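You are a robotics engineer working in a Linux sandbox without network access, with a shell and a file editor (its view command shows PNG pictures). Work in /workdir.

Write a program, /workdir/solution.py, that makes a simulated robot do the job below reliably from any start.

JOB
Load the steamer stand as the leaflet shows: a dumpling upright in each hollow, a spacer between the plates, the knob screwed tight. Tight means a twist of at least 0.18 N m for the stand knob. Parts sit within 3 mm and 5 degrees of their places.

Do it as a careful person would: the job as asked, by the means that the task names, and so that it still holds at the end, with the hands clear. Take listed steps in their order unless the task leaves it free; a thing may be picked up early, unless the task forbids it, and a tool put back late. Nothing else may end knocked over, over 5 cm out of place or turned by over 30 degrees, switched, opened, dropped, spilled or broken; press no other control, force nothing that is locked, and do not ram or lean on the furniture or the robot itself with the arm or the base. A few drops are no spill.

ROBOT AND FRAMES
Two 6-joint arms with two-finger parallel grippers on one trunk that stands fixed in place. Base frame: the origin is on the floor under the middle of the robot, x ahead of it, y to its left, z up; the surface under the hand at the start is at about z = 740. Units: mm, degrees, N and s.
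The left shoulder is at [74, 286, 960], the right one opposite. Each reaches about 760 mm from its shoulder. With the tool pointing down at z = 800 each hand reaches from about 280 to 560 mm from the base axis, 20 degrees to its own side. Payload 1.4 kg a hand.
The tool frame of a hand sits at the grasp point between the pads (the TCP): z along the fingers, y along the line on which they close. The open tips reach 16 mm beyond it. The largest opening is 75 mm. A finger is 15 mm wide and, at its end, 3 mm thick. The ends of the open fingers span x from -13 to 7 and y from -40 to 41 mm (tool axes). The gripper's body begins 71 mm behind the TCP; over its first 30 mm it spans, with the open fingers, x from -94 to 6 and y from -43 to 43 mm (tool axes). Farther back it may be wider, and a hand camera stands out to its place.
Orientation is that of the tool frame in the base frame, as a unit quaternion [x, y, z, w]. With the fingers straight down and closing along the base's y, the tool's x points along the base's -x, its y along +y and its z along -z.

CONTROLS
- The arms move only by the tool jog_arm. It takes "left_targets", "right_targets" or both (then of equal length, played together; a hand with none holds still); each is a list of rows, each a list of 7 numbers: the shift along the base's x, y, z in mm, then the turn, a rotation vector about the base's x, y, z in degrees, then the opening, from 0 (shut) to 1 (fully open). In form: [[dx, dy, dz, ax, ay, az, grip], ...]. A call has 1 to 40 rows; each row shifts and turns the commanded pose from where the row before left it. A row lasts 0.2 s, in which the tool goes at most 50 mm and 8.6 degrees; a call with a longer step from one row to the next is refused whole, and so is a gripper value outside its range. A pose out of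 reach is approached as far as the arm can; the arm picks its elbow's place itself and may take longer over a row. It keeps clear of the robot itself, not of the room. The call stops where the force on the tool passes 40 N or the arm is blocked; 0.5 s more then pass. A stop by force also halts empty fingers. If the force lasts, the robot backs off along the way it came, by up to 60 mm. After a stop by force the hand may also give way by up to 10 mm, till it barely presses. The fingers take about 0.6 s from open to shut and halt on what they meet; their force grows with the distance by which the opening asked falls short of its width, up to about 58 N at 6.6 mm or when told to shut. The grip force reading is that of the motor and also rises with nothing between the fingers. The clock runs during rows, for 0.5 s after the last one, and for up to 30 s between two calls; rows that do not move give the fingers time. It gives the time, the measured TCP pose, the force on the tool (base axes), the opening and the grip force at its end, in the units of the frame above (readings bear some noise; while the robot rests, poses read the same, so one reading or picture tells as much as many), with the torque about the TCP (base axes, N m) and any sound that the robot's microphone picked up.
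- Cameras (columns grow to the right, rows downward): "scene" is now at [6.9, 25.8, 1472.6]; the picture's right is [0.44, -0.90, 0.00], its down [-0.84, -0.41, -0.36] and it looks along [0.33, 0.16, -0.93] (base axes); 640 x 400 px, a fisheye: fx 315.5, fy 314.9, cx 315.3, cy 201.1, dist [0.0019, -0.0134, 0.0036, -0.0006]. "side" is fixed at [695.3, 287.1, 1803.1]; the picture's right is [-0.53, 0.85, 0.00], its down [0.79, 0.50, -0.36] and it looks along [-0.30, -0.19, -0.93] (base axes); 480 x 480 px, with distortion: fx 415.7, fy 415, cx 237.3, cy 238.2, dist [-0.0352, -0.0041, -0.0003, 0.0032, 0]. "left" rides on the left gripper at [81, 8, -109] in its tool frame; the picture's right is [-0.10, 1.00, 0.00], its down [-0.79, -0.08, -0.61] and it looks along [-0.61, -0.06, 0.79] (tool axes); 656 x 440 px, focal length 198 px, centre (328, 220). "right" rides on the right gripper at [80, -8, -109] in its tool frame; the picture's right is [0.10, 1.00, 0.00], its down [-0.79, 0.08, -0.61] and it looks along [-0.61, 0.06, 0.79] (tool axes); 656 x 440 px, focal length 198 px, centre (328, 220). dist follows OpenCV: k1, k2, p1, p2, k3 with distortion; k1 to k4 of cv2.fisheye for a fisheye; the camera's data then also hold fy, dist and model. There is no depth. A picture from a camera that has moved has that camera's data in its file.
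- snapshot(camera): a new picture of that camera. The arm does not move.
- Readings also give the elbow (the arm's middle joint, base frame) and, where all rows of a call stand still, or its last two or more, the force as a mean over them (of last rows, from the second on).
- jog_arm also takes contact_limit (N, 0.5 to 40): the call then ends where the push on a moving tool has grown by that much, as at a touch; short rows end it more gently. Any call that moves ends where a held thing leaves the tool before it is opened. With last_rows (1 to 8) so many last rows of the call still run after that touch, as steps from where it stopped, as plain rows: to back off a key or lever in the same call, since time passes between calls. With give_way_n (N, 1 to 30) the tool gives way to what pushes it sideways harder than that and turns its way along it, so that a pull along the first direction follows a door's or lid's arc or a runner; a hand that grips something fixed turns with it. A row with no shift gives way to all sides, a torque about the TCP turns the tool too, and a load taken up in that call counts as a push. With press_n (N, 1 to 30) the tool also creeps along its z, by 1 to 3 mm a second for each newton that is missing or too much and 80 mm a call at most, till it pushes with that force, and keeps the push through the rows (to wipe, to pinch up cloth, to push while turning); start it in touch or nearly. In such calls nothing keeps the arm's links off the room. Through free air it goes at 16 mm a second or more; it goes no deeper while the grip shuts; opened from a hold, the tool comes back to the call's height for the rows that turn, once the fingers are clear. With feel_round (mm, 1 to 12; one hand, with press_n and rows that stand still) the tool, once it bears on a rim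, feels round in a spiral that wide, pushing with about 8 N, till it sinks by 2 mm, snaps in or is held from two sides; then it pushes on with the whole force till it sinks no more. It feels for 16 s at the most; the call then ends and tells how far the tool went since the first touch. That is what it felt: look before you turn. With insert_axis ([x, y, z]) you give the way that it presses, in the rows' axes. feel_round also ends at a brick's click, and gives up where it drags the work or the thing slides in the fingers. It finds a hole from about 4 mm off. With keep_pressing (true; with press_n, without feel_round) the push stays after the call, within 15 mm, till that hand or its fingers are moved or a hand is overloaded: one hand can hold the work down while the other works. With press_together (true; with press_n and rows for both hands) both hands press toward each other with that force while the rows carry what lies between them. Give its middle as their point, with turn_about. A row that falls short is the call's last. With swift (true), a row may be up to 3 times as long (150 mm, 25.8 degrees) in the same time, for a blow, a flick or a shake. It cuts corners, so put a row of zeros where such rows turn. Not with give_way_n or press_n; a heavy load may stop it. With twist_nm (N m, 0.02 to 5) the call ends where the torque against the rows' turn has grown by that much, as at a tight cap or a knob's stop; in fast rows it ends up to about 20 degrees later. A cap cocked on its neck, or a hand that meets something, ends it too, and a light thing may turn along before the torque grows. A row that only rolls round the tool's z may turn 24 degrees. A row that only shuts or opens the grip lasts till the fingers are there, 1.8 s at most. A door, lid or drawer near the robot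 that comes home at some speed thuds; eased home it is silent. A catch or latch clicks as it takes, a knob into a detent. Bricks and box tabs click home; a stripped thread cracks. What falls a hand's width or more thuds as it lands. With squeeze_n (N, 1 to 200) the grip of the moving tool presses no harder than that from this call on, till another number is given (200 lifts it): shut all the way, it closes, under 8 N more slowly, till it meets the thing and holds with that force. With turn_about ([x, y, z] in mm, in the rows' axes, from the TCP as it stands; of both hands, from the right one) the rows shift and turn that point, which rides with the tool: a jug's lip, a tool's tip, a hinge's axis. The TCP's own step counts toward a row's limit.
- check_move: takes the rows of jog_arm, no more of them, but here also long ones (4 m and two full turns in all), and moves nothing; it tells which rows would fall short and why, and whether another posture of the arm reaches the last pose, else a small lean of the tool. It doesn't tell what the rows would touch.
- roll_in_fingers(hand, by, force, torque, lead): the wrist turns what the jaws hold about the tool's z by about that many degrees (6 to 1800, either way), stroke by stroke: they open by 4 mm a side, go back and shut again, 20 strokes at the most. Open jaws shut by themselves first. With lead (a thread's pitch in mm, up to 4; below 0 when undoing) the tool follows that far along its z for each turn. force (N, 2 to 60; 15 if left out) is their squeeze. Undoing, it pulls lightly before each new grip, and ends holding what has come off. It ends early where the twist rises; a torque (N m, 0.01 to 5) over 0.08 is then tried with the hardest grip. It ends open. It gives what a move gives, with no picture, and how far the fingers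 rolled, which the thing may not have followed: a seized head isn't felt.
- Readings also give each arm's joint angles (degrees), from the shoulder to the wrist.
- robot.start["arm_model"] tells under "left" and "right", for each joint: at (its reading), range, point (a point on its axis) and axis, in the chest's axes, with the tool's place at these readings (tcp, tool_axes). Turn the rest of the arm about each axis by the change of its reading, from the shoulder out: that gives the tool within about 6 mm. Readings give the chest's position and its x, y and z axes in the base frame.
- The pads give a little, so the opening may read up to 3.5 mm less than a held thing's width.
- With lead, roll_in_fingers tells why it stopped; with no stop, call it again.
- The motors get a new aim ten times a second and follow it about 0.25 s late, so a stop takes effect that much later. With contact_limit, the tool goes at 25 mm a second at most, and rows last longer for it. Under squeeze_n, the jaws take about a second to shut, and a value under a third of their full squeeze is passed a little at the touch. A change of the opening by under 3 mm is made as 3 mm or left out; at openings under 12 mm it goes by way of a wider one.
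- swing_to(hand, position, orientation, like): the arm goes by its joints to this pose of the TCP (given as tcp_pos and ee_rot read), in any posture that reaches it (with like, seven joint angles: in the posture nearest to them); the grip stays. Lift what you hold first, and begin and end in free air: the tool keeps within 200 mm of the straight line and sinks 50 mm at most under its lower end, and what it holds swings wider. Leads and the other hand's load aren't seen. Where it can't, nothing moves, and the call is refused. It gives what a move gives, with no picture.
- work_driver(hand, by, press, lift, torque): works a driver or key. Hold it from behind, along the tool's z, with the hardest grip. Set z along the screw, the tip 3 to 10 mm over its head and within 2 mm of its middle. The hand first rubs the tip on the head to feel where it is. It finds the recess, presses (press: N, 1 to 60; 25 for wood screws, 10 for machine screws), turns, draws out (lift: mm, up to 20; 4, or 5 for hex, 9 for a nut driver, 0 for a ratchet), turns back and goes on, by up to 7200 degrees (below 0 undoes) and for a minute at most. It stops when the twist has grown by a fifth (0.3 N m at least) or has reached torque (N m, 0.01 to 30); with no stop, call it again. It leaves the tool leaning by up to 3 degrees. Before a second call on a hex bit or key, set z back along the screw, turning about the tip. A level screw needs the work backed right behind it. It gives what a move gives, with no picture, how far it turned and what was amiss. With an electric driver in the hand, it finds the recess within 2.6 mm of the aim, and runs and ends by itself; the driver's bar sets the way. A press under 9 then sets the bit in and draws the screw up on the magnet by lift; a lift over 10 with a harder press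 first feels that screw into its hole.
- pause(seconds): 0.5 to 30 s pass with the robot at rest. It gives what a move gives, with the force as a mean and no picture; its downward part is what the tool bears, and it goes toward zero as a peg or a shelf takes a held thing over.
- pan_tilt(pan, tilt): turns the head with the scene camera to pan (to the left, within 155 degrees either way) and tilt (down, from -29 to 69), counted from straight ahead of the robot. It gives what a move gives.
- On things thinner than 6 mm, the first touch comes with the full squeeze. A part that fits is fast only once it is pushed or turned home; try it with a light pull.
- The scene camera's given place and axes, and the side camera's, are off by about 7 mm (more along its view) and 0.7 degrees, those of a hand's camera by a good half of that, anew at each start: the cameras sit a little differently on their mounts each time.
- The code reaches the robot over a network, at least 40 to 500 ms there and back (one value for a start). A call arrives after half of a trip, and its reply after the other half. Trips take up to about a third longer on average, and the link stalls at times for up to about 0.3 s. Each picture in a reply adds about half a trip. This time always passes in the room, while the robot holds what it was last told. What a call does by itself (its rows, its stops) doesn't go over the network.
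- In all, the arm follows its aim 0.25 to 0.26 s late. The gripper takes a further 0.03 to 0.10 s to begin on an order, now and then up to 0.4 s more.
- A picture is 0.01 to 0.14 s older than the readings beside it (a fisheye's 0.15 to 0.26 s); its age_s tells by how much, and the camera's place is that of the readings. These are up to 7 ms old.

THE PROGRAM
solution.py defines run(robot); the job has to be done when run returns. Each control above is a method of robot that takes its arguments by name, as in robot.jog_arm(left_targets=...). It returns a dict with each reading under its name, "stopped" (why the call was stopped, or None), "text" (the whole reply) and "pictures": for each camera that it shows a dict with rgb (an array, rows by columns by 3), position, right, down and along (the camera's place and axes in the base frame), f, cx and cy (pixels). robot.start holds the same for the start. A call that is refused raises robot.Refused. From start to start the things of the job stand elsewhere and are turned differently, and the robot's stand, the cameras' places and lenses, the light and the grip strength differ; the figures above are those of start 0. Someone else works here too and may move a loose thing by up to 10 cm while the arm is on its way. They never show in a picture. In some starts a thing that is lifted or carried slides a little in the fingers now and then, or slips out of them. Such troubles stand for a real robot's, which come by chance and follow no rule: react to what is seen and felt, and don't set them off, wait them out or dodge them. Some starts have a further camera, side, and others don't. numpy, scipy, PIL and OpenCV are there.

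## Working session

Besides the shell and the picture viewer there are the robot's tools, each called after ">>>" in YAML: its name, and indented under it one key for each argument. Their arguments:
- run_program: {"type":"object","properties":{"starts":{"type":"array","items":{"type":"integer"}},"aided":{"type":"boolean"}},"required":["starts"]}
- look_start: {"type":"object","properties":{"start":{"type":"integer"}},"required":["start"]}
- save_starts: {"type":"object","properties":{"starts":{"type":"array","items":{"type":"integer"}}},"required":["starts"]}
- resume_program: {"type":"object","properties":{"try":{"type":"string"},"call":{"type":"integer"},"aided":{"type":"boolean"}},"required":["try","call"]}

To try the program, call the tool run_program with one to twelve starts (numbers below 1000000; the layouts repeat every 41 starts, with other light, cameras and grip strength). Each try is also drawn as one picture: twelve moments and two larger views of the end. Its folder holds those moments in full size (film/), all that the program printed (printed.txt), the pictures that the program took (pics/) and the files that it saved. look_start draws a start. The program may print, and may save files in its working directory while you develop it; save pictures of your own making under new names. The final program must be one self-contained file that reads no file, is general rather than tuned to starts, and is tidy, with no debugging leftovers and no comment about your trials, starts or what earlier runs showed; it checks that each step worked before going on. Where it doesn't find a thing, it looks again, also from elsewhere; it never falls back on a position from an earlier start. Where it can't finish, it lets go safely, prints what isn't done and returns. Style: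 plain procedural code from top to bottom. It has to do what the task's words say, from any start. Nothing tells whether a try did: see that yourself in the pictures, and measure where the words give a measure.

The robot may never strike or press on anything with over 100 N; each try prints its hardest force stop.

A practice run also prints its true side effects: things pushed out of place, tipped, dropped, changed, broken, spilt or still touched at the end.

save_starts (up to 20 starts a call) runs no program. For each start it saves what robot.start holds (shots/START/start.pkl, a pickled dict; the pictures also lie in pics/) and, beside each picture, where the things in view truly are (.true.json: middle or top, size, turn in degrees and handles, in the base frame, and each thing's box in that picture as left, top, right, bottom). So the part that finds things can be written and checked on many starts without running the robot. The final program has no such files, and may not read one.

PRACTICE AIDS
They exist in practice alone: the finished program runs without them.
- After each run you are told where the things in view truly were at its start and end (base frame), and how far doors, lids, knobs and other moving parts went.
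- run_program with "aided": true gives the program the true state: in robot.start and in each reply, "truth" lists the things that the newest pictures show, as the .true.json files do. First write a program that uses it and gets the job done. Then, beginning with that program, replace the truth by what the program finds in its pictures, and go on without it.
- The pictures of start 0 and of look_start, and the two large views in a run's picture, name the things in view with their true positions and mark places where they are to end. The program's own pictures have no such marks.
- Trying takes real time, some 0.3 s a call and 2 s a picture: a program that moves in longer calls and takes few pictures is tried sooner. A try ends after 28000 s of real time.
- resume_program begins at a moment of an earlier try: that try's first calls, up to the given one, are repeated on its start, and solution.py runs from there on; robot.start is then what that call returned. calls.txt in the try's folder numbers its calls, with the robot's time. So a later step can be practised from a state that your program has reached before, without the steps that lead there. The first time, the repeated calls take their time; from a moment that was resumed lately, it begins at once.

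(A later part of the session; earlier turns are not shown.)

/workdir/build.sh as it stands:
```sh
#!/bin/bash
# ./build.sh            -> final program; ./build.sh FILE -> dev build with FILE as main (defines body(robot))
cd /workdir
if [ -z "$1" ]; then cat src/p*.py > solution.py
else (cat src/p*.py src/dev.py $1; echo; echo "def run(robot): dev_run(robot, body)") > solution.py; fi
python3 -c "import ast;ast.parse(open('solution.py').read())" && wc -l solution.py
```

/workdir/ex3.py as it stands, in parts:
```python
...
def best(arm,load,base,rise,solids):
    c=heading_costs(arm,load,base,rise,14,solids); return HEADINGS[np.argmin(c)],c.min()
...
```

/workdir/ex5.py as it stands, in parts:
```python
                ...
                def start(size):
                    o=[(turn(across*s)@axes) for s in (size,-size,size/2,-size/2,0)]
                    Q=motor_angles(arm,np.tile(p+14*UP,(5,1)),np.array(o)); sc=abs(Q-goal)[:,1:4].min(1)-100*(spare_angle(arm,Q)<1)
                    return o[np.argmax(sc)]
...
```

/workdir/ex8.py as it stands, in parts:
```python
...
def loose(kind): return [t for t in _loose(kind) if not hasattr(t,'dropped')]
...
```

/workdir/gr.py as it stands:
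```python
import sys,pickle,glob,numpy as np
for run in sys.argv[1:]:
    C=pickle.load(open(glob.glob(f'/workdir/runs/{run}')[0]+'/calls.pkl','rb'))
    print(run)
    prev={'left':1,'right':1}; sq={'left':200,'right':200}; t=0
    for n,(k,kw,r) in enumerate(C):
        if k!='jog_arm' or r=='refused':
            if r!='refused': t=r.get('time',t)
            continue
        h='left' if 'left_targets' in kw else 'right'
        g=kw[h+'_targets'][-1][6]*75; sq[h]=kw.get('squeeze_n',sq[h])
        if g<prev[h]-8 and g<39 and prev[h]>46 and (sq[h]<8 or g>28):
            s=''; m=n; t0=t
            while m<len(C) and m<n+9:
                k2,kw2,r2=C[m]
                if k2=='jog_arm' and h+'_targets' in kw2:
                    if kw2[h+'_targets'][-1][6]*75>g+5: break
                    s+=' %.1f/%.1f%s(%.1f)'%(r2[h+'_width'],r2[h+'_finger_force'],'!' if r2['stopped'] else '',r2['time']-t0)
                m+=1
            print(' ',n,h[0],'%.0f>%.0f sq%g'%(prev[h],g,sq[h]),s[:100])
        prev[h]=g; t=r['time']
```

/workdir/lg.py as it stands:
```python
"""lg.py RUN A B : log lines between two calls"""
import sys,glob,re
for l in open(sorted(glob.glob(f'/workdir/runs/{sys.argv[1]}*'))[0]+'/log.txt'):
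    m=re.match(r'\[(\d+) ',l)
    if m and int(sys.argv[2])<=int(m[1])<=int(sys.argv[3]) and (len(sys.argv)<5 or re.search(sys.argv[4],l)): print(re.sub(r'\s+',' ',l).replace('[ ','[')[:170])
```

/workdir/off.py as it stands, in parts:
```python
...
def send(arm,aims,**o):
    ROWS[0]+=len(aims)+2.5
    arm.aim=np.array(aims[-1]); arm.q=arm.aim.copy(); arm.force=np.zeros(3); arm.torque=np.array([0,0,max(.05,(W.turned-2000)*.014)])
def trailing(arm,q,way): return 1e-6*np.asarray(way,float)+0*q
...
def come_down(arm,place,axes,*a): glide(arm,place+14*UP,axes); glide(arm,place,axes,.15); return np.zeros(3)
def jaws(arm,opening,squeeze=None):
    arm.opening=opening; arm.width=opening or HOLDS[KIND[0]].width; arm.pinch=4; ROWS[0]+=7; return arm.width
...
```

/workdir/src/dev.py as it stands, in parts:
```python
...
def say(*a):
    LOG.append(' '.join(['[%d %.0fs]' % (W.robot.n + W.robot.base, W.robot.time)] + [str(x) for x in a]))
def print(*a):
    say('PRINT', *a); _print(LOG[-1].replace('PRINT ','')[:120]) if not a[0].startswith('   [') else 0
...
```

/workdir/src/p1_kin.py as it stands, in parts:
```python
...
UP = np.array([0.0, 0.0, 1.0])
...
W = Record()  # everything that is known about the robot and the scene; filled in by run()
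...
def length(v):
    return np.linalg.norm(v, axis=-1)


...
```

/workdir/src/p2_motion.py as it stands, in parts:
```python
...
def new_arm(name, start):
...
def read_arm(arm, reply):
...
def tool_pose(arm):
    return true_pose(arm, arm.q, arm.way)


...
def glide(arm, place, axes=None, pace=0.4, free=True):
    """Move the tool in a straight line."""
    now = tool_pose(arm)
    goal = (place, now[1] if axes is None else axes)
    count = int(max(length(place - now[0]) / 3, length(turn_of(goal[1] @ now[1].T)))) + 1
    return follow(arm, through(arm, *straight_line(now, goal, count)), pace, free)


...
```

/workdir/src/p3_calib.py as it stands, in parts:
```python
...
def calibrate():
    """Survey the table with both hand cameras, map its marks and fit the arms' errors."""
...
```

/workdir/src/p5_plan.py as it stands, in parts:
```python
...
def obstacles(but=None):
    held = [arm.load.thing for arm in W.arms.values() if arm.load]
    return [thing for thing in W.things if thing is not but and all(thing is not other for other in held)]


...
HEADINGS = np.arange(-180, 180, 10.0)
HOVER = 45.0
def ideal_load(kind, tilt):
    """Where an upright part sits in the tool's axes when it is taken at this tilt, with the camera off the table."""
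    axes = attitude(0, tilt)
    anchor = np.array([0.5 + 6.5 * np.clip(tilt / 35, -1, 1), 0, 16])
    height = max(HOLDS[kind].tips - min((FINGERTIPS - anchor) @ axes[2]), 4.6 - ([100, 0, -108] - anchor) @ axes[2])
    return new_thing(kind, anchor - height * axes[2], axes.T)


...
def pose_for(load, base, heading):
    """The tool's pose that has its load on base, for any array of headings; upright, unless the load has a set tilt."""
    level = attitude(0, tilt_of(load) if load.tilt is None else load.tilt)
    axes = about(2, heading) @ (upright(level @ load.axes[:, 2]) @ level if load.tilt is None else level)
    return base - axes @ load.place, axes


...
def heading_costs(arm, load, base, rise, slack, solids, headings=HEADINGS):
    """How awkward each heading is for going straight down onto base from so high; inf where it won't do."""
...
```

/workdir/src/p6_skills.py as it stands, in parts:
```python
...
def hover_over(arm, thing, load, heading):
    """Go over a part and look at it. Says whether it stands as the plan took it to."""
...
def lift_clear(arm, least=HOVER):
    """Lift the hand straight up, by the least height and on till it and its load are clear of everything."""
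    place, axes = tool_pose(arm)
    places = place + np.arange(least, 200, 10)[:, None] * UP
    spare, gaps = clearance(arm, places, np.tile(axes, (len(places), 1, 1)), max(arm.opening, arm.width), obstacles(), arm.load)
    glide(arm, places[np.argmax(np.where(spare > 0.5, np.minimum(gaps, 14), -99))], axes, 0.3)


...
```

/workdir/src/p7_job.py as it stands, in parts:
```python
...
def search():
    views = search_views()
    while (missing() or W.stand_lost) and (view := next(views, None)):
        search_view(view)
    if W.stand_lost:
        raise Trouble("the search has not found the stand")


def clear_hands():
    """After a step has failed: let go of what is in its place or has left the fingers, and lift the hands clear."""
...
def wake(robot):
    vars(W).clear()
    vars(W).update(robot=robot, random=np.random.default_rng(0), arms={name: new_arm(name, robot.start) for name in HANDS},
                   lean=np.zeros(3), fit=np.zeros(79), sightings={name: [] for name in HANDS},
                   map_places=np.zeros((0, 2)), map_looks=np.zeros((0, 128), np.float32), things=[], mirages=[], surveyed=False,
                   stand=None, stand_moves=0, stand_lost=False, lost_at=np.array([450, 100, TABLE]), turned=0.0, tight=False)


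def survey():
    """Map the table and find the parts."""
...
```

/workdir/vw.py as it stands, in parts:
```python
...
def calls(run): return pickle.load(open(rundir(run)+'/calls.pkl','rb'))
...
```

```bash
cd /workdir && python3 lg.py 024_start7 245 262 'FETCH|down|grip|in hand|spot' | cut -c1-140; echo; python3 lg.py 024_start3 272 290 'FETCH|down|grip|in hand|spot'| cut -c1-140; echo;  python3 lg.py 024_start3 385 402 'FETCH|down|grip|in hand|spot'| cut -c1-140; echo; python3 lg.py 023_start24 120 150 'FETCH|down|grip|in hand|spot'| cut -c1-140; python3 gr.py 024_start{0,4,5,6,8,9,10,11} | grep '>30' | awk '{split($6,a,"/"); if (a[2]+0>7.5 || $0 ~ /!/ || a[1]+0<30.5) print}' | cut -c1-100; python3 gr.py 024_start* | grep -c '>30'; python3 lg.py 025_start3 280 292 | cut -c1-250
```

```text
[246 528s] in hand dumpling True [0. 0. -0.26] [0. 0. 0.] 31.0 4.1 T [3.9 -0.4 0. ] tilt 0 
[248 533s] in hand dumpling True [0.07 -0.08 -0.55] [0. 0. 0.] 31.0 3.9 T [2.8 0.6 0.1] tilt 0 
[250 538s] down [-0.56 0.1 -1.59] [2.5 2. 0.5] 
[253 542s] spot dumpling True (array([376.46, 84.74, 817. ]), array([1.12, -0. , 0. ]), 0) 1.00 0.41 0.49 doubt 0.16 T [2.5 1.3 -1. ] tilt 0
[253 542s] FETCH dumpling [363.42 -212.83 744. ] right tilt 12 pick 20 cost 9.0 
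[256 550s] spot dumpling True (array([361.69, -213.31, 744. ]), array([-1.72, -0.48, 0. ]), 0) 1.00 1.00 0.55 doubt 0.17 T [4.3 -0.7 0. ] ti
[258 554s] down [-0.35 -1.15 -2. ] [-0.9 -0.3 -0.4] 
[261 556s] grip [1.28 -0.75 1.86] 29.4 8.9 
[261 556s] in hand dumpling True [0.17 -0.48 -2.58] [0. 0. 0.] 29.4 8.9 T [3.6 -0.4 -0. ] tilt 1 

[273 571s] in hand dumpling True [0.1 0.12 -1.09] [0. 0. 0.] 31.4 3.7 T [1.1 -0.6 -0.2] tilt 0 
[275 576s] in hand dumpling True [0. 0. -1.21] [0. 0. 0.] 31.4 4.1 T [0.5 -0. -0.6] tilt 0 
[277 581s] down [-0.46 -0.71 0.4 ] [2.8 -0.6 -1. ] 
[280 584s] spot dumpling True (array([427.65, 187.18, 817. ]), array([-0.05, 0.88, 0. ]), 0) 1.00 0.39 0.39 doubt 0.20 T [1.3 -0.2 0. ] tilt
[280 584s] FETCH dumpling [437.53 -125.29 744. ] left tilt 24 pick -50 cost 10.8 
[283 592s] spot dumpling True (array([436.06, -124.34, 744. ]), array([-1.46, 0.96, 0. ]), 0) 1.00 1.00 0.46 doubt 0.48 T [1.9 -0.7 0. ] til
[285 598s] down [-1.6 -0.5 -0.42] [-2.4 2.6 1.4] 
[288 600s] grip [1.35 -0.49 -0.52] 30.8 7.7 
[288 600s] in hand dumpling True [0.11 0.09 -1.19] [0. 0. 0.] 30.8 7.7 T [2.6 0. 0. ] tilt 0 

[385 802s] in hand plate True [0.01 -0.01 -0. ] [0.01 -0.01 -0. ] 23.2 39.7 T [-0.5 0.7 -0.4] tilt 0 
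[387 806s] down [-0.04 0.04 -1.38] [1.4 -0.7 -0.9] 
[389 809s] in hand plate True [-0.04 0.01 0.03] [0.01 0.01 -0. ] 23.2 39.7 T [-0.9 0.8 -0.3] tilt 0 
[394 817s] FETCH dumpling [365.2 -189.4 744. ] left tilt 24 pick -60 cost 12.2 
[397 825s] spot dumpling True (array([364. , -187.99, 744. ]), array([-1.2 , 1.41, 0. ]), 0) 1.00 0.78 0.43 doubt 0.31 T [2. -1. 0.] tilt 0 
[399 832s] down [-0.5 1.17 -1.97] [2.6 -3.2 -0.4] 

[121 270s] down [0.92 -0.95 -0.91] [-2.7 -2.6 -0.6] 
[124 273s] FETCH dumpling [484.67 -94.87 744. ] right tilt 45 pick 40 cost 11.8 
[127 284s] spot dumpling [482.88 -96.39 744. ] [-1.79 -1.52 0. ] 1.00 0.67 0.44 doubt 1.07 T [2.1 5.4 0. ] tilt 0 
[129 288s] down [-0.85 0.53 -1.25] [-1.4 -0.7 1.5] 
[134 291s] grip [0.64 0.7 0.58] 30.8 
[134 291s] in hand dumpling True [0.56 -0.67 -1.27] [0. 0. 0.] 30.8 T [1.7 4.9 -0. ] tilt 0 
[142 305s] FETCH dumpling [486.41 -98.37 744. ] right tilt 45 pick 70 cost 12.2 
[145 314s] spot dumpling [484.62 -101.98 744. ] [-1.79 -3.61 0. ] 0.89 0.72 0.46 doubt 1.07 T [1.4 7. 0. ] tilt 0 
[147 318s] down [0.24 -0.44 -0.74] [-1.3 1. 0.5] 
  112 r 50>30 sq4  38.8/0.0(0.9) 31.6/12.6(1.8) 30.3/5.0!(2.5)
  289 r 50>30 sq4  37.7/0.0(1.0) 32.0/8.3(1.8) 31.3/3.4(2.6) 31.3/3.9(5.3) 31.3/3.6(12.2) 31.3/3.7(1
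  380 r 50>30 sq4  37.4/2.6(1.0) 32.0/9.6(1.8) 31.3/4.8(2.5) 31.3/4.5(5.2) 31.3/4.8(13.4) 31.3/4.5(1
  76 l 50>30 sq4  36.6/0.0(1.2) 29.4/9.2(2.2) 29.7/0.6!(3.8)
  139 l 50>30 sq4  37.7/2.2(1.2) 31.1/4.5(2.3) 31.1/4.3(5.7) 28.5/0.0!(10.7)
  114 r 50>30 sq4  36.0/2.4(1.3) 30.4/5.7(2.3) 30.4/5.1(5.3) 30.4/4.6(16.4) 30.4/4.7(18.9) 30.4/5.0(
  269 l 50>30 sq4  38.3/0.1(1.1) 32.0/9.0(2.0) 30.0/4.4!(2.7)
  306 r 50>30 sq4  38.3/0.1(1.1) 30.4/7.9(2.0) 30.0/5.6(5.2) 30.0/5.4(10.8) 30.0/5.2(13.2) 30.0/5.4(
  92 l 50>30 sq4  37.8/0.1(0.9) 30.4/11.0(1.8) 29.2/5.5(4.5) 29.2/6.0(8.3) 29.2/6.0(10.8) 29.2/5.9(1
  150 r 50>30 sq4  35.4/2.2(1.2) 29.6/5.7(1.9) 29.5/5.6(4.7) 29.5/5.5(14.4) 29.5/5.3(17.0) 29.5/5.3(
  257 r 50>30 sq4  35.8/1.5(1.2) 30.2/6.5(2.0) 29.6/5.8(4.7) 29.6/4.8(13.1) 29.6/5.1(15.7) 29.6/5.5(
  276 r 50>30 sq4  37.3/3.1(1.0) 32.2/10.8(1.8) 31.1/4.3(2.5) 31.1/4.3(5.4) 31.1/4.5(10.0) 31.1/4.4(
  220 l 50>30 sq4  37.2/2.4(1.0) 32.0/9.8(1.8) 31.0/4.7(2.5) 31.0/4.3(5.4) 31.0/4.7(10.2) 31.0/4.6(1
  416 l 50>30 sq4  37.2/0.1(1.0) 33.2/10.4(1.8) 31.0/4.3(2.6) 31.0/4.5(5.0) 31.0/4.7(11.9) 31.0/4.8(
  455 r 50>30 sq4  37.2/3.5(1.0) 31.8/8.9(1.8) 31.0/4.8(2.6) 31.0/4.9(4.9) 31.0/4.5(9.6) 31.0/4.7(11
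1
[281 722s] identify dumpling ['-0.09 128 -96', '-0.09 128 -84', '-0.10 128 -108', '-0.10 128 12'] -0.14 
[281 722s] spot dumpling False False 0.79 0.50 0.26 doubt 0.18 T [-13.3 -9.7 5.6] tilt 0 
[284 731s] spot dumpling True (array([471.62, 6.7 , 770.71]), array([3.44, 1.6 , 0. ]), 128) 1.00 0.51 0.33 doubt 0.40 T [-16.7 -11.3 5.6] tilt 0 
[284 731s] UPRIGHT dumpling [471.62 6.7 770.71] 128.0 119.99999999999999 -> [430. 0. 770.71] right 0 0 0 150.0 cost 11.8 16.2 
[289 752s] identify dumpling ['-0.01 128 12', '-0.05 128 -120', '-0.06 128 -108', '-0.06 128 156'] -0.19 
[289 752s] spot dumpling False False 0.93 0.34 0.19 doubt 0.20 T [-16.7 -11.3 5.6] tilt 0 
[290 755s] PRINT [290] right hand out of reach, approached as far as the arm can: row 1 (row 1: joint 4 at its end (1 is at the shoulder); short by 11.0 mm and 1.0 degree
[290 755s] T the right arm stopped short: out of reach 
[291 756s] PRINT [291] right hand out of reach, approached as far as the arm can: row 1 (row 1: joint 4 at its end (1 is at the shoulder); short by 19.0 mm and 4.0 degree
```

```bash
cd /workdir && cat > /tmp/a.py <<'E'
import sys; sys.path.insert(0,'/workdir')
import vw,numpy as np
C=vw.calls('025_start3'); print(C[0][2]['arm_model']['right']['range'])
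for n in range(284,292):
    k,kw,r=C[n]
    print(n,k,list(kw)[0],len(list(kw.values())[0]),r['right_joint angles'],r['right_tcp_pos'],r['right_contact_force'],np.round(kw.get('right_targets',[[0]])[0],1))
print(C[290][2]['text'][:600])
C=vw.calls('025_start7')
for n in range(55,63):
    k,kw,r=C[n]
    print(n,k,list(kw)[0],len(list(kw.values())[0]),r['left_joint angles'],r['left_tcp_pos'],np.round(kw.get('left_targets',[[0]])[0],1))
print(C[62][2]['text'][:400])
E
python3 /tmp/a.py
cat > ex9.py <<'E'
VARIANTS=[(3,0),(2,0),(1,0),(1.5,0),(2,1),(3,1)]
def shut(arm,sq,split):
    if split: jaws(arm,0,sq); return
    send(arm,[np.clip(arm.q+trailing(arm,arm.q,0),arm.low+.3,arm.high-.3)])
    arm.opening=0; arm.shut=True; o={} if sq==arm.squeeze else {'squeeze_n':sq}; arm.squeeze=sq
    t=W.robot.time; send(arm,[arm.aim]*5,**o); arm.took=W.robot.time-t
def body(robot):
    wake(robot); calibrate(); survey(); rng=np.random.default_rng(int(abs(W.stand.place[0])*100)); k=rng.integers(6)
    for n,d in enumerate(sorted(loose('dumpling'),key=lambda d:length(d.place-W.arms['right'].foot))):
        sq,split=VARIANTS[(n+k)%6]; best=(np.inf,)
        for arm in W.arms.values():
            for tilt in ([0,12,24,35,45] if n<6 else [24,35,45,12]):
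                load=ideal_load('dumpling',tilt); c=heading_costs(arm,load,d.place,HOVER,12,obstacles(d))
                if c.min()<12 and not np.isfinite(best[0]): best=c.min(),arm,load,HEADINGS[np.argmin(c)],tilt
        if not np.isfinite(best[0]): continue
        _,arm,load,h,tilt=best; out=[]
        try:
            hover_over(arm,d,load,h); p,a=pose_for(load,d.place,h); come_down(arm,p,a,(2.5,2.2),load.place)
            for i in range(14):
                s=''; arm.took=0
                try: shut(arm,sq,split)
                except Trouble as e: s='!'
                w,f=arm.width,arm.pinch; W.robot.pause(seconds=.5); send(arm,[arm.aim]); mid=tool_pose(arm)[0]
                out.append('%.1f/%.1f%s'%(arm.width,arm.pinch,s)+('(%.1f/%.1f)'%(w,f) if abs(w-arm.width)>.5 else '')+(' t%.1f'%arm.took if i==1 else ''))
                bad=arm.width<28.5
                with suppress(Trouble): jaws(arm,50)
                if bad: break
                glide(arm,p+(-1)**i*rng.uniform(0,2.2)*a[:,1]+rng.uniform(-1,2.5)*UP,a,.3)
            lift_clear(arm)
        except Trouble as e:
            say('T',e)
            with suppress(Trouble): clear_hands()
        say('G sq%g split%d'%(sq,split),arm.name[0],tilt,' '.join(out))
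E
./build.sh ex9.py
```

```text
[[-148.0, 173.0], [-88.0, 118.0], [0.0, 0.0], [2.0, 175.0], [-88.0, 88.0], [2.0, 178.0], [-118.0, 118.0]]
2308 solution.pyTraceback (most recent call last):
  File "/tmp/a.py", line 6, in <module>
    print(n,k,list(kw)[0],len(list(kw.values())[0]),r['right_joint angles'],r['right_tcp_pos'],r['right_contact_force'],np.round(kw.get('right_targets',[[0]])[0],1))
                                                    ~^^^^^^^^^^^^^^^^^^^^^^
KeyError: 'right_joint angles'
```

>>> run_program:
  starts: [7,3,24,8]
  aided: true

```text
start 7: the program ran to its end; ended at 1380 s after 1077 calls; force stops 0; side effects: steam dumpling broken; steam dumpling broken; steam dumpling broken; steam dumpling broken; picture: runs/026_start7/film.png
truly, at the start (base frame, mm): steamer stand middle [486.0, 96.0, 824.0], turned -76.0 degrees; steamer plate middle [383.0, 283.0, 754.0], turned -83.0 degrees; rice dumpling middle [305.0, -74.0, 764.0], turned -93.0 degrees; rice dumpling middle [301.0, -142.0, 764.0], turned -56.0 degrees; rice dumpling middle [298.0, -210.0, 764.0], turned -19.0 degrees; rice dumpling middle [294.0, -278.0, 764.0], turned 18.0 degrees; brass spacer middle [608.0, 63.0, 752.0], turned -111.0 degrees; steamer plate middle [393.0, 538.0, 754.0], turned -87.0 degrees; rice dumpling middle [373.0, -78.0, 764.0], turned -56.0 degrees; rice dumpling middle [369.0, -146.0, 764.0], turned -19.0 degrees; rice dumpling middle [366.0, -214.0, 764.0], turned 18.0 degrees; rice dumpling middle [362.0, -282.0, 764.0], turned 55.0 degrees; brass spacer middle [618.0, -61.0, 752.0], turned -89.0 degrees; steamer plate middle [518.0, 415.0, 754.0], turned -50.0 degrees; rice dumpling middle [441.0, -82.0, 764.0],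 turned -19.0 degrees; rice dumpling middle [437.0, -149.0, 764.0], turned 18.0 degrees
truly, at the end (base frame, mm): steamer stand middle [486.0, 96.0, 824.0], turned -76.0 degrees; steamer plate middle [383.0, 283.0, 754.0], turned -83.0 degrees; rice dumpling middle [306.0, -75.0, 764.0], turned -94.0 degrees; rice dumpling middle [299.0, -141.0, 764.0], turned -42.0 degrees; rice dumpling middle [301.0, -210.0, 764.0], turned -14.0 degrees; rice dumpling middle [294.0, -278.0, 764.0], turned 21.0 degrees; brass spacer middle [608.0, 63.0, 752.0], turned -111.0 degrees; steamer plate middle [393.0, 538.0, 754.0], turned -87.0 degrees; rice dumpling middle [375.0, -79.0, 764.0], turned -60.0 degrees; rice dumpling middle [371.0, -146.0, 764.0], turned -24.0 degrees; rice dumpling middle [366.0, -216.0, 764.0], turned 12.0 degrees; rice dumpling middle [367.0, -282.0, 764.0], turned 57.0 degrees; brass spacer middle [618.0, -61.0, 752.0], turned -89.0 degrees; steamer plate middle [518.0, 415.0, 754.0], turned -50.0 degrees; rice dumpling middle [439.0, -82.0, 764.0], turned -20.0 degrees; rice dumpling middle [458.0, -159.0, 764.0], turned 48.0 degrees
real 489 cpu 24

start 3: the program ran to its end; ended at 1544 s after 1104 calls; force stops 0; side effects: none; picture: runs/026_start3/film.png
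truly, at the start (base frame, mm): steamer stand middle [573.0, 194.0, 824.0], turned 125.0 degrees; steamer plate middle [396.0, 395.0, 754.0], turned -82.0 degrees; rice dumpling middle [378.0, 15.0, 764.0], turned -93.0 degrees; rice dumpling middle [374.0, -53.0, 764.0], turned -56.0 degrees; rice dumpling middle [370.0, -121.0, 764.0], turned -19.0 degrees; rice dumpling middle [366.0, -189.0, 764.0], turned 18.0 degrees; brass spacer middle [663.0, 62.0, 752.0], turned -121.0 degrees; steamer plate middle [412.0, 651.0, 754.0], turned -64.0 degrees; rice dumpling middle [445.0, 11.0, 764.0], turned -56.0 degrees; rice dumpling middle [442.0, -57.0, 764.0], turned -19.0 degrees; rice dumpling middle [438.0, -125.0, 764.0], turned 18.0 degrees; rice dumpling middle [434.0, -192.0, 764.0], turned 55.0 degrees; brass spacer middle [587.0, 32.0, 752.0], turned -102.0 degrees; steamer plate middle [580.0, 448.0, 754.0], turned -52.0 degrees; rice dumpling middle [513.0, 7.0, 764.0], turned -19.0 degrees; rice dumpling middle [509.0, -61.0, 764.0], turned 18.0 degrees
truly, at the end (base frame, mm): steamer stand middle [573.0, 194.0, 824.0], turned 125.0 degrees; steamer plate middle [396.0, 395.0, 754.0], turned -82.0 degrees; rice dumpling middle [378.0, 13.0, 764.0], turned -94.0 degrees; rice dumpling middle [376.0, -54.0, 764.0], turned -61.0 degrees; rice dumpling middle [372.0, -122.0, 764.0], turned -15.0 degrees; rice dumpling middle [367.0, -188.0, 764.0], turned 21.0 degrees; brass spacer middle [663.0, 62.0, 752.0], turned -121.0 degrees; steamer plate middle [412.0, 651.0, 754.0], turned -64.0 degrees; rice dumpling middle [448.0, 10.0, 764.0], turned -60.0 degrees; rice dumpling middle [443.0, -55.0, 764.0], turned -13.0 degrees; rice dumpling middle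 [440.0, -119.0, 764.0], turned 22.0 degrees; rice dumpling middle [433.0, -192.0, 764.0], turned 54.0 degrees; brass spacer middle [587.0, 32.0, 752.0], turned -102.0 degrees; steamer plate middle [580.0, 448.0, 754.0], turned -52.0 degrees; rice dumpling middle [513.0, 4.0, 764.0], turned -29.0 degrees; rice dumpling middle [519.0, -61.0, 764.0], turned 16.0 degrees
real 531 cpu 23

start 24: the program ran to its end; ended at 1118 s after 830 calls; force stops 0; side effects: steam dumpling broken; steam dumpling broken; picture: runs/026_start24/film.png
truly, at the start (base frame, mm): steamer stand middle [591.0, 83.0, 824.0], turned -111.0 degrees; steamer plate middle [446.0, 265.0, 754.0], turned -90.0 degrees; rice dumpling middle [417.0, -84.0, 764.0], turned -96.0 degrees; rice dumpling middle [410.0, -151.0, 764.0], turned -59.0 degrees; rice dumpling middle [402.0, -219.0, 764.0], turned -22.0 degrees; rice dumpling middle [395.0, -287.0, 764.0], turned 15.0 degrees; brass spacer middle [729.0, 14.0, 752.0], turned 85.0 degrees; steamer plate middle [477.0, 488.0, 754.0], turned -85.0 degrees; rice dumpling middle [485.0, -91.0, 764.0], turned -59.0 degrees; rice dumpling middle [477.0, -159.0, 764.0], turned -22.0 degrees; rice dumpling middle [470.0, -227.0, 764.0], turned 15.0 degrees; rice dumpling middle [463.0, -294.0, 764.0], turned 52.0 degrees; brass spacer middle [700.0, -127.0, 752.0], turned -88.0 degrees; steamer plate middle [651.0, 380.0, 754.0], turned -41.0 degrees; rice dumpling middle [552.0, -99.0, 764.0], turned -22.0 degrees; rice dumpling middle [545.0, -166.0, 764.0], turned 15.0 degrees
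truly, at the end (base frame, mm): steamer stand middle [591.0, 83.0, 824.0], turned -111.0 degrees; steamer plate middle [446.0, 265.0, 754.0], turned -90.0 degrees; rice dumpling middle [418.0, -85.0, 764.0], turned -105.0 degrees; rice dumpling middle [413.0, -148.0, 764.0], turned -66.0 degrees; rice dumpling middle [404.0, -220.0, 764.0], turned -30.0 degrees; rice dumpling middle [398.0, -284.0, 764.0], turned 18.0 degrees; brass spacer middle [729.0, 14.0, 752.0], turned 85.0 degrees; steamer plate middle [477.0, 488.0, 754.0], turned -85.0 degrees; rice dumpling middle [486.0, -92.0, 764.0], turned -71.0 degrees; rice dumpling middle [480.0, -157.0, 764.0], turned -22.0 degrees; rice dumpling middle [458.0, -225.0, 764.0], turned 19.0 degrees; rice dumpling middle [463.0, -292.0, 764.0], turned 50.0 degrees; brass spacer middle [700.0, -127.0, 752.0], turned -88.0 degrees; steamer plate middle [651.0, 380.0, 754.0], turned -41.0 degrees; rice dumpling middle [555.0, -97.0, 764.0], turned -29.0 degrees; rice dumpling middle [545.0, -168.0, 764.0], turned 14.0 degrees
real 398 cpu 21

start 8: the program ran to its end; ended at 1418 s after 1148 calls; force stops 0; side effects: none; picture: runs/026_start8/film.png
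truly, at the start (base frame, mm): steamer stand middle [468.0, 92.0, 824.0], turned 7.0 degrees; steamer plate middle [271.0, 275.0, 754.0], turned -91.0 degrees; rice dumpling middle [274.0, -70.0, 764.0], turned -89.0 degrees; rice dumpling middle [275.0, -138.0, 764.0], turned -52.0 degrees; rice dumpling middle [276.0, -206.0, 764.0], turned -15.0 degrees; rice dumpling middle [278.0, -274.0, 764.0], turned 22.0 degrees; brass spacer middle [584.0, -35.0, 752.0], turned -11.0 degrees; steamer plate middle [331.0, 512.0, 754.0], turned -73.0 degrees; rice dumpling middle [342.0, -69.0, 764.0], turned -52.0 degrees; rice dumpling middle [343.0, -137.0, 764.0], turned -15.0 degrees; rice dumpling middle [344.0, -205.0, 764.0], turned 22.0 degrees; rice dumpling middle [346.0, -273.0, 764.0], turned 59.0 degrees; brass spacer middle [615.0, -98.0, 752.0], turned -116.0 degrees; steamer plate middle [463.0, 346.0, 754.0], turned -27.0 degrees; rice dumpling middle [410.0, -67.0, 764.0], turned -15.0 degrees; rice dumpling middle [411.0, -135.0, 764.0], turned 22.0 degrees
truly, at the end (base frame, mm): steamer stand middle [468.0, 92.0, 824.0], turned 7.0 degrees; steamer plate middle [271.0, 275.0, 754.0], turned -91.0 degrees; rice dumpling middle [274.0, -70.0, 764.0], turned -86.0 degrees; rice dumpling middle [275.0, -138.0, 764.0], turned -41.0 degrees; rice dumpling middle [278.0, -207.0, 764.0], turned -15.0 degrees; rice dumpling middle [281.0, -278.0, 764.0], turned 24.0 degrees; brass spacer middle [584.0, -35.0, 752.0], turned -11.0 degrees; steamer plate middle [331.0, 512.0, 754.0], turned -73.0 degrees; rice dumpling middle [342.0, -70.0, 764.0], turned -60.0 degrees; rice dumpling middle [345.0, -136.0, 764.0], turned -23.0 degrees; rice dumpling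 middle [342.0, -208.0, 764.0], turned 12.0 degrees; rice dumpling middle [345.0, -269.0, 764.0], turned 54.0 degrees; brass spacer middle [615.0, -98.0, 752.0], turned -116.0 degrees; steamer plate middle [463.0, 346.0, 754.0], turned -27.0 degrees; rice dumpling middle [411.0, -67.0, 764.0], turned -21.0 degrees; rice dumpling middle [412.0, -135.0, 764.0], turned 16.0 degrees
real 499 cpu 23
```

```bash
cd /workdir
for s in 7 3 24 8; do grep -h "G sq" runs/026_start$s/log.txt | sed -E "s/^\[[0-9]+ [0-9]+s\] G /$s /; s/ t[0-9.]+//"; done | sort -k2,3 | cut -c1-175
```

```text
24 sq1 split0 l 24 35.2/1.1 35.2/0.7 34.5/1.5 33.1/2.6 35.2/0.5 31.7/3.4 33.1/2.5 34.5/1.3 32.0/2.4 34.3/1.2 31.7/2.5 30.6/3.8 31.1/3.2 30.1/3.9
24 sq1 split0 l 35 33.1/2.6 35.2/0.4 34.5/0.8 34.7/0.8 33.8/1.0 34.0/1.2 31.5/2.5 33.8/0.7 30.6/3.6 33.8/0.7 31.3/2.7 31.7/2.0 30.6/3.7 33.8/1.1
3 sq1 split0 l 0 33.8/1.1 35.0/0.7 34.2/1.6 34.4/0.9 31.6/2.4 33.8/0.8 33.8/0.7 34.1/0.7 34.3/0.6 34.4/1.0 31.7/2.0 31.0/3.0 34.1/1.1 34.2/1.5
3 sq1 split0 l 45 30.6/3.4 33.8/1.1 31.1/1.3 30.5/3.1 32.0/2.1 34.2/1.0 34.3/1.0 31.8/2.4 31.4/3.1 30.4/3.9 31.9/2.1 34.1/1.1 34.2/1.2 30.7/3.3
7 sq1 split0 l 24 34.3/1.5 31.0/3.7 35.3/0.9 34.3/1.0 31.0/3.8 34.0/1.3 34.3/0.7 34.3/0.8 31.7/2.2 30.7/3.1 34.0/0.8 30.4/3.2 33.7/1.1 34.0/1.3
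7 sq1 split0 l 35 30.4/4.7 32.0/2.7 34.0/1.1 34.3/0.5 34.3/0.9 30.0/4.4 30.4/3.9 32.0/2.2 30.4/3.8 34.3/0.6 28.7/1.3(32.3/0.9) 30.0/4.0 34.3/1.7 31.7/2.7
8 sq1 split0 l 35 35.8/1.1 33.1/2.6 35.4/1.2 33.8/1.8 34.1/1.3 33.4/1.7 33.8/2.3 33.3/2.2 35.5/1.0 33.9/2.0 35.1/1.2 35.4/1.6 35.4/1.1 35.6/1.2
8 sq1 split0 l 45 31.9/2.7 34.2/1.1 35.4/0.8 34.5/1.0 34.6/1.1 33.9/1.3 34.1/1.5 34.3/1.1 34.5/0.8 31.1/3.5 27.6/2.9
24 sq1.5 split0 l 24 34.3/1.8 34.5/1.4 34.5/1.4 30.4/5.1 32.0/2.4 34.0/1.4 31.7/2.6 30.4/5.1 30.1/4.9 31.7/2.9 31.5/3.0 32.0/2.3 29.4/5.8 32.0/2.3
24 sq1.5 split0 r 24 34.7/1.1 33.1/2.0 34.5/1.4 35.0/1.4 35.2/1.0 33.6/2.2 34.7/1.1 33.1/1.8 34.3/1.4 31.1/4.5 34.3/1.5 34.5/1.0 30.1/5.5 31.7/2.7
3 sq1.5 split0 l 35 29.6/5.3 29.8/5.3 29.8/4.6 29.9/4.4 30.7/3.7 30.5/3.8 31.2/3.2 31.8/2.8 34.0/1.3 24.5/1.8
3 sq1.5 split0 l 35 35.4/1.2 34.8/1.5 28.1/1.5
7 sq1.5 split0 l 24 34.0/1.3 34.3/1.6 34.3/0.9 32.0/2.6 34.3/0.9 30.0/4.6 31.7/2.8 31.4/2.6 29.0/5.9 30.0/4.2 31.4/2.6 33.7/1.0 29.7/4.8 24.1/7.0(28.7/10.1)
7 sq1.5 split0 r 24 30.7/5.3 35.0/1.5 30.7/4.7 34.6/0.8 34.3/1.4 34.3/1.4 34.6/1.3 33.0/2.2 34.3/1.9 32.0/3.1 34.3/1.5 34.3/1.1 32.0/2.9 34.3/0.9
8 sq1.5 split0 l 24 33.0/2.1 34.2/1.3 34.5/1.4 31.9/2.7 30.7/3.8 27.4/6.1
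8 sq1.5 split0 l 24 33.1/2.6 34.5/1.6 34.6/1.5 34.8/1.1 34.1/1.1 34.5/0.4 29.9/5.3 31.5/2.1 32.0/2.3 30.7/2.9 31.3/2.9 30.9/3.1 29.5/5.3 31.1/2.8
24 sq2 split0 l 35 30.4/5.8 28.1/5.5(26.9/0.7)
24 sq2 split0 l 45 31.7/3.0
3 sq2 split0 l 24 30.4/5.2 30.5/5.0 31.3/3.3 29.2/3.3 30.1/5.9 31.9/2.8 31.8/3.3 34.3/1.2 32.0/2.7 31.8/3.6 34.3/1.7 32.2/2.7 30.1/5.3 30.5/4.7
3 sq2 split0 l 24 33.4/2.4 34.9/1.7 28.8/6.3(28.0/1.0) 29.6/4.7 29.4/4.4 31.1/2.3 30.8/3.5 30.7/3.4 30.5/2.8 31.1/3.1 31.0/3.4 31.4/2.0 31.1/3.1 30.8/2.6
7 sq2 split0 l 0 34.6/1.4 30.7/5.4 33.3/1.6 34.6/1.1 30.7/5.2 30.7/4.8 31.0/5.9 31.7/3.9 33.3/2.4 31.4/4.7 28.1/6.0(27.4/12.4)
7 sq2 split0 l 24 34.6/1.2 32.3/3.3 30.7/4.8 30.7/5.6 33.3/2.4 30.7/4.4 33.3/2.3 34.6/1.3 34.0/1.3 27.7/6.0
8 sq2 split0 l 0 33.0/2.4 31.1/4.0 30.9/3.3 31.7/3.1 29.5/5.7 31.2/3.3 31.9/2.3 30.7/4.1 30.4/3.2 32.9/1.3 31.5/2.7 31.1/2.9 30.8/2.8 31.3/2.7
8 sq2 split0 l 24 30.6/4.7 30.3/5.2 32.0/3.1 31.9/2.7 30.8/4.3 30.3/5.0 31.9/2.4 31.5/3.1 31.1/2.8 32.6/1.9 30.4/4.0 32.0/2.3 30.7/3.2 30.6/3.8
24 sq2 split1 r 0 30.6/3.5 30.6/3.0 31.1/2.9 30.6/3.1 30.6/4.0 31.1/3.2 30.6/2.5 30.6/3.5 31.1/3.3 30.8/3.2 30.6/3.4 31.1/2.8 32.7/1.5 30.4/3.3
24 sq2 split1 r 24 29.9/4.5 27.1/6.7
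3 sq2 split1 l 0 30.5/5.5 31.4/3.3 32.0/2.6 30.8/3.6 30.7/3.9 29.8/5.5 30.6/3.8 31.3/2.6 31.9/1.9 30.8/3.3 30.7/3.6 29.8/5.2 30.7/3.6 29.9/4.2
3 sq2 split1 l 24 31.3/3.4 31.1/3.7 31.7/2.4 30.6/3.9 30.5/3.6 31.1/2.6 32.8/1.5 30.6/3.7 31.2/2.5 32.8/1.1 30.6/3.2 30.5/3.6 33.0/1.5 31.6/2.7
7 sq2 split1 l 0 32.0/3.0 33.3/1.6 31.4/3.8 31.4/3.3 31.4/4.1 31.0/4.1 29.7/4.8 29.7/5.7 29.4/5.1 32.0/2.1 30.7/3.1 30.4/3.7 31.4/3.4 31.0/3.8
7 sq2 split1 l 35 31.7/3.1 31.7/3.0 23.1/6.5
8 sq2 split1 l 0 29.6/4.5 31.5/3.4 32.0/2.7 30.8/3.9 29.6/4.9 31.5/2.7 32.9/1.3 30.6/4.0 29.5/5.5 30.9/2.8 29.6/5.5 29.6/5.1 29.5/5.5 31.1/2.9
8 sq2 split1 l 24 31.5/4.1 31.5/3.7 31.5/3.7 31.5/3.7 31.5/4.2 31.5/3.6 31.5/3.8 31.5/4.1 31.5/4.4 31.5/4.1 32.1/2.9 31.2/4.5 31.9/3.1 30.9/3.9
24 sq3 split0 l 35 32.0/2.7 31.1/4.3 31.1/4.7 31.1/4.2 30.8/4.1 30.8/4.4 31.5/3.4 31.5/4.1 29.7/6.7 30.6/4.8 30.6/4.6 31.5/3.5 32.0/2.1 29.7/5.3
24 sq3 split0 l 45 0.0/28.7
3 sq3 split0 l 0 31.7/3.8 31.8/4.0 31.3/3.9 32.3/3.4 31.4/4.2 31.7/3.7 33.4/2.5 31.7/3.5 30.4/6.4 31.0/5.1 32.0/3.6 31.4/4.8 31.7/3.5 31.8/3.8
3 sq3 split0 l 24 31.0/3.8 31.3/4.1 32.2/2.8 31.9/3.3 31.8/3.5 31.8/3.4 31.1/4.0 31.9/3.2 31.7/2.3 31.0/4.4 31.7/2.8 31.4/3.7 32.2/2.5 31.0/3.4
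7 sq3 split0 l 24 31.4/5.0 31.4/4.4 31.4/4.0 31.4/4.3 31.4/3.7 31.4/3.9 31.0/3.9 31.0/3.5 31.7/2.5 30.7/4.1 30.7/4.5 31.4/3.0 31.0/3.3 0.0/24.3!(25.4/0.0)
7 sq3 split0 l 35 30.7/4.3 30.7/4.7 31.4/3.2 31.7/2.3 30.7/3.9 30.4/3.5 30.4/3.9 31.0/3.0 30.7/3.0 30.7/3.6 30.4/3.8 31.0/2.8 31.7/2.6 31.4/2.4
8 sq3 split0 l 24 31.9/3.6 31.2/5.0 31.5/3.9 31.5/4.1 32.2/3.8 31.5/3.6 31.5/3.7 32.2/3.2 31.5/4.1 33.1/2.6 31.5/4.1 31.5/3.8 31.6/4.0 31.5/3.7
8 sq3 split0 r 24 31.2/4.0 31.3/3.9 32.0/3.8 31.9/3.3 31.6/3.6 30.8/4.5 30.9/3.7 31.7/3.0 30.9/4.2 31.7/3.2 31.5/3.1 32.1/2.5 30.9/4.0 31.6/2.7
24 sq3 split1 l 0 31.1/4.3 31.1/3.8 32.0/2.7 31.1/3.5 31.5/2.7 30.6/4.4 31.3/3.2 29.7/4.7 30.6/3.4 31.1/2.6 30.8/4.1 30.6/3.6 31.3/3.1 31.1/3.5
24 sq3 split1 l 45 32.0/2.8 31.7/3.3 30.6/3.6 31.3/3.5 29.7/5.4 0.0/36.5
3 sq3 split1 l 24 30.5/4.0 30.5/3.3 29.2/6.3 31.0/3.3 31.0/3.4 31.4/2.2 30.0/4.4 31.0/3.9 30.8/3.6 30.7/3.4 31.3/2.8 29.2/5.4 31.1/3.7 31.7/2.4
3 sq3 split1 l 24 31.6/2.5 30.6/3.8 31.4/2.7 28.7/6.0 30.6/3.9 31.4/2.6 29.9/4.3 31.7/2.8 30.7/3.7 31.4/2.3 29.8/4.5 28.9/6.2 30.8/3.2 31.4/3.2
7 sq3 split1 l 24 32.0/2.9 29.0/6.0 32.0/1.3 30.7/3.5 30.4/4.2 32.0/1.9 31.7/2.4 28.7/6.7 30.7/3.6 30.4/3.5 30.0/4.5 30.7/3.1 30.4/4.3 32.0/2.1
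7 sq3 split1 l 45 30.7/3.8 30.7/3.8 30.4/4.0 31.4/2.8 31.0/3.4 31.7/2.5 30.4/3.6 31.0/3.1 31.0/3.8 30.7/3.6 30.4/3.4 31.4/3.6 31.0/2.7 30.7/3.9
8 sq3 split1 l 24 31.2/4.0 31.3/4.4 31.3/4.2 31.2/3.9 31.2/3.7 31.2/3.8 31.2/4.0 31.2/3.7 31.1/3.9 31.9/3.6 31.6/3.0 30.6/4.2 31.3/3.2 31.1/3.2
8 sq3 split1 l 35 31.9/3.6 31.6/4.1 30.9/5.0 31.1/4.5 31.2/4.2 31.5/3.9 31.5/3.9 31.5/4.2 31.5/3.7 31.5/3.6 32.2/3.2 31.3/3.8 31.5/3.4 32.1/3.1
```

```bash
cd /workdir && cat > /tmp/a.py <<'E'
import sys; sys.path.insert(0,'/workdir')
import vw,numpy as np
C=vw.calls('025_start3'); K=[k for k in C[284][2] if 'joint' in k]; print(K)
for n in range(285,292):
    k,kw,r=C[n]
    print(n,k,list(kw)[0],len(list(kw.values())[0]),r[K[1]],r['right_tcp_pos'],r['right_contact_force'],np.round(kw.get('right_targets',[[0]])[0],1))
print(C[290][2]['text'][:400])
C=vw.calls('025_start7')
for n in range(55,63):
    k,kw,r=C[n]
    if k!='snapshot':print(n,k,list(kw)[0],len(list(kw.values())[0]),r[K[0]],r['left_tcp_pos'],np.round(kw.get('left_targets',[[0]])[0],1))
E
python3 /tmp/a.py; grep -h "G sq" runs/026_start{7,3}/log.txt | grep split0 | sed -E 's/.*G (sq[0-9.]+).* (t[0-9.]+).*/\1 \2/' | sort | tr '\n' ';'; grep -h -c "out of reach" runs/024*/log.txt | tr '\n' ' '; grep -h "out of reach, app" runs/024*/log.txt | cut -c1-220
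```

```text
[]
sq1 t2.4;sq1 t2.7;sq1 t2.7;sq1 t3.1;sq1.5 t2.4;sq1.5 t2.6;sq1.5 t2.7;sq1.5 t3.2;sq2 t2.4;sq2 t2.8;sq2 t2.9;sq2 t3.2;sq3 t2.5;sq3 t2.6;sq3 t2.6;sq3 t2.7;0 0 0 0 0 0 0 0 2 0 0 0 [473 1010s] PRINT    [473] right hand out of reach, approached as far as the arm can: row 1 (row 1: the arm is stretched; short by 5.0 mm and 1.0 degrees)Traceback (most recent call last):
  File "/tmp/a.py", line 6, in <module>
    print(n,k,list(kw)[0],len(list(kw.values())[0]),r[K[1]],r['right_tcp_pos'],r['right_contact_force'],np.round(kw.get('right_targets',[[0]])[0],1))
                                                      ~^^^
IndexError: list index out of range
```

```bash
cd /workdir && cat > /tmp/a.py <<'E'
import sys,re; sys.path.insert(0,'/workdir')
import vw,numpy as np
J=lambda r,h:re.search(h+r' joints[^\n]*',r['text'])[0][:90]
C=vw.calls('025_start3')
for n in range(285,292):
    k,kw,r=C[n]
    print(n,k,list(kw)[0],len(list(kw.values())[0]),J(r,'right') if k=='jog_arm' else '',r['right_tcp_pos'],np.round(kw.get('right_targets',[[0]])[0],1))
print(C[290][2]['text'][:300])
C=vw.calls('025_start7')
for n in range(55,63):
    k,kw,r=C[n]
    if k!='snapshot':print(n,k,list(kw)[0],len(list(kw.values())[0]),J(r,'left'),r['left_tcp_pos'],np.round(kw.get('left_targets',[[0]])[0],1))
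E
python3 /tmp/a.py; python3 lg.py 024_start6 468 476 | cut -c1-200
```

```text
[470 1004s] identify knob [] [] 
[470 1004s] spot knob False False 1.00 0.00 0.00 doubt inf T none 
[470 1004s] PRINT Trying again: the knob is not where it was. 
[470 1004s] == stack 18 
[472 1006s] found knob [653.92 -242.92 740. ] 0.0 T none 
[472 1006s] SHIFT knob [653.92 -242.92 740. ] -> [510. 64. 740.] right tilt 42 10.0 40.0 cost 19.3 
[473 1010s] PRINT [473] right hand out of reach, approached as far as the arm can: row 1 (row 1: the arm is stretched; short by 5.0 mm and 1.0 degrees) 
[473 1010s] PRINT Trying again: the right arm stopped short: out of reach. 
[473 1010s] == stack 18 
[473 1010s] PRINT Trying again: the right arm cannot reach [650. -241. 824.]. 
[473 1010s] == stack 18 
[473 1010s] PRINT Trying again: the right arm cannot reach [650. -241. 824.]. 
[473 1010s] == stack 18 
[473 1010s] PRINT Trying again: the right arm cannot reach [650. -241. 824.]. 
[473 1010s] == stack 18 
[473 1010s] PRINT Trying again: the right arm cannot reach [650. -241. 824.]. 
[473 1010s] == stack 18 
[473 1010s] PRINT Trying again: the right arm cannot reach [650. -241. 824.]. 
[473 1010s] == stack 18 
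[473 1010s] PRINT Giving up: the right arm cannot reach [650. -241. 824.]. Not done: 1 x knob, tightening the knob. Traceback (most recent call last):
  File "/tmp/a.py", line 7, in <module>
    print(n,k,list(kw)[0],len(list(kw.values())[0]),J(r,'right') if k=='jog_arm' else '',r['right_tcp_pos'],np.round(kw.get('right_targets',[[0]])[0],1))
                                                    ~^^^^^^^^^^^
  File "/tmp/a.py", line 3, in <lambda>
    J=lambda r,h:re.search(h+r' joints[^\n]*',r['text'])[0][:90]
                 ~~~~~~~~~~~~~~~~~~~~~~~~~~~~~~~~~~~~~~~^^^
TypeError: 'NoneType' object is not subscriptable
```

```bash
cd /workdir && cat > /tmp/a.py <<'E'
import sys,re; sys.path.insert(0,'/workdir')
from off import *
import vw
C=vw.calls('025_start3'); print([k for k in C[289][2]]); print(C[290][2]['text'][:330])
for run,h,a,b in (('025_start3','right',285,292),('025_start7','left',53,63)):
  C=vw.calls(run); arm=new_arm(h,pickle.load(open('shots/3/start.pkl','rb')))
  for n in range(a,b):
    k,kw,r=C[n]; read_arm(arm,r)
    if k!='snapshot':print(n,k,list(kw)[0],len(list(kw.values())[0]),arm.q.round(1),r[h+'_tcp_pos'],np.round(kw.get(h+'_targets',[[0]])[0],1))
E
python3 /tmp/a.py
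```

```text
['stopped', 'text', 'taken', 'truth', 'pictures']
time: 754.6
left_tcp_pos: [195.6, 536.0, 1068.1]
left_ee_rot: [-0.484, 0.835, 0.132, 0.228]
left_contact_force: [-0.8, -0.4, -1.1]
left_torque: [0.04, 0.01, 0.0]
left_width: 49.6
left_finger_force: 0.1
left_joint angles: [-60.1, -15.3, 0.0, 99.9, 65.0, 90.0, 0.0]
left_elbow: [35.0, 257.0, 1215.2]
right_tcp_pos: [475.3, 19.2, 824
285 jog_arm left_targets 28 [-59.9 -15.3 100.8  64.4  90.2   0.2] [196.2, -535.8, 1064.0] [0]
286 jog_arm right_targets 2 [-59.5 -15.5 101.   64.2  90.2   0.2] [197.6, -535.0, 1063.7] [ 5.9 -1.8 -2.7 -0.4 -0.5  1.3  0.7]
287 jog_arm right_targets 40 [ 38.9  69.6  30.3  79.3  86.7 -75.6] [478.7, -4.1, 826.7] [14.3 -0.6 -5.3  0.2 -0.2  4.2  0.7]
288 jog_arm right_targets 4 [ 41.8  75.5  19.9  83.5  87.3 -78.1] [471.1, 21.1, 820.3] [-3.   8.  -2.3 -0.2 -0.1  1.7  0.7]Traceback (most recent call last):
  File "/tmp/a.py", line 8, in <module>
    k,kw,r=C[n]; read_arm(arm,r)
                 ~~~~~~~~^^^^^^^
  File "solution.py", line 234, in read_arm
    axes = Rotation.from_quat(reply[arm.name + "_ee_rot"]).as_matrix()
                              ~~~~~^^^^^^^^^^^^^^^^^^^^^^
KeyError: 'right_ee_rot'
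```

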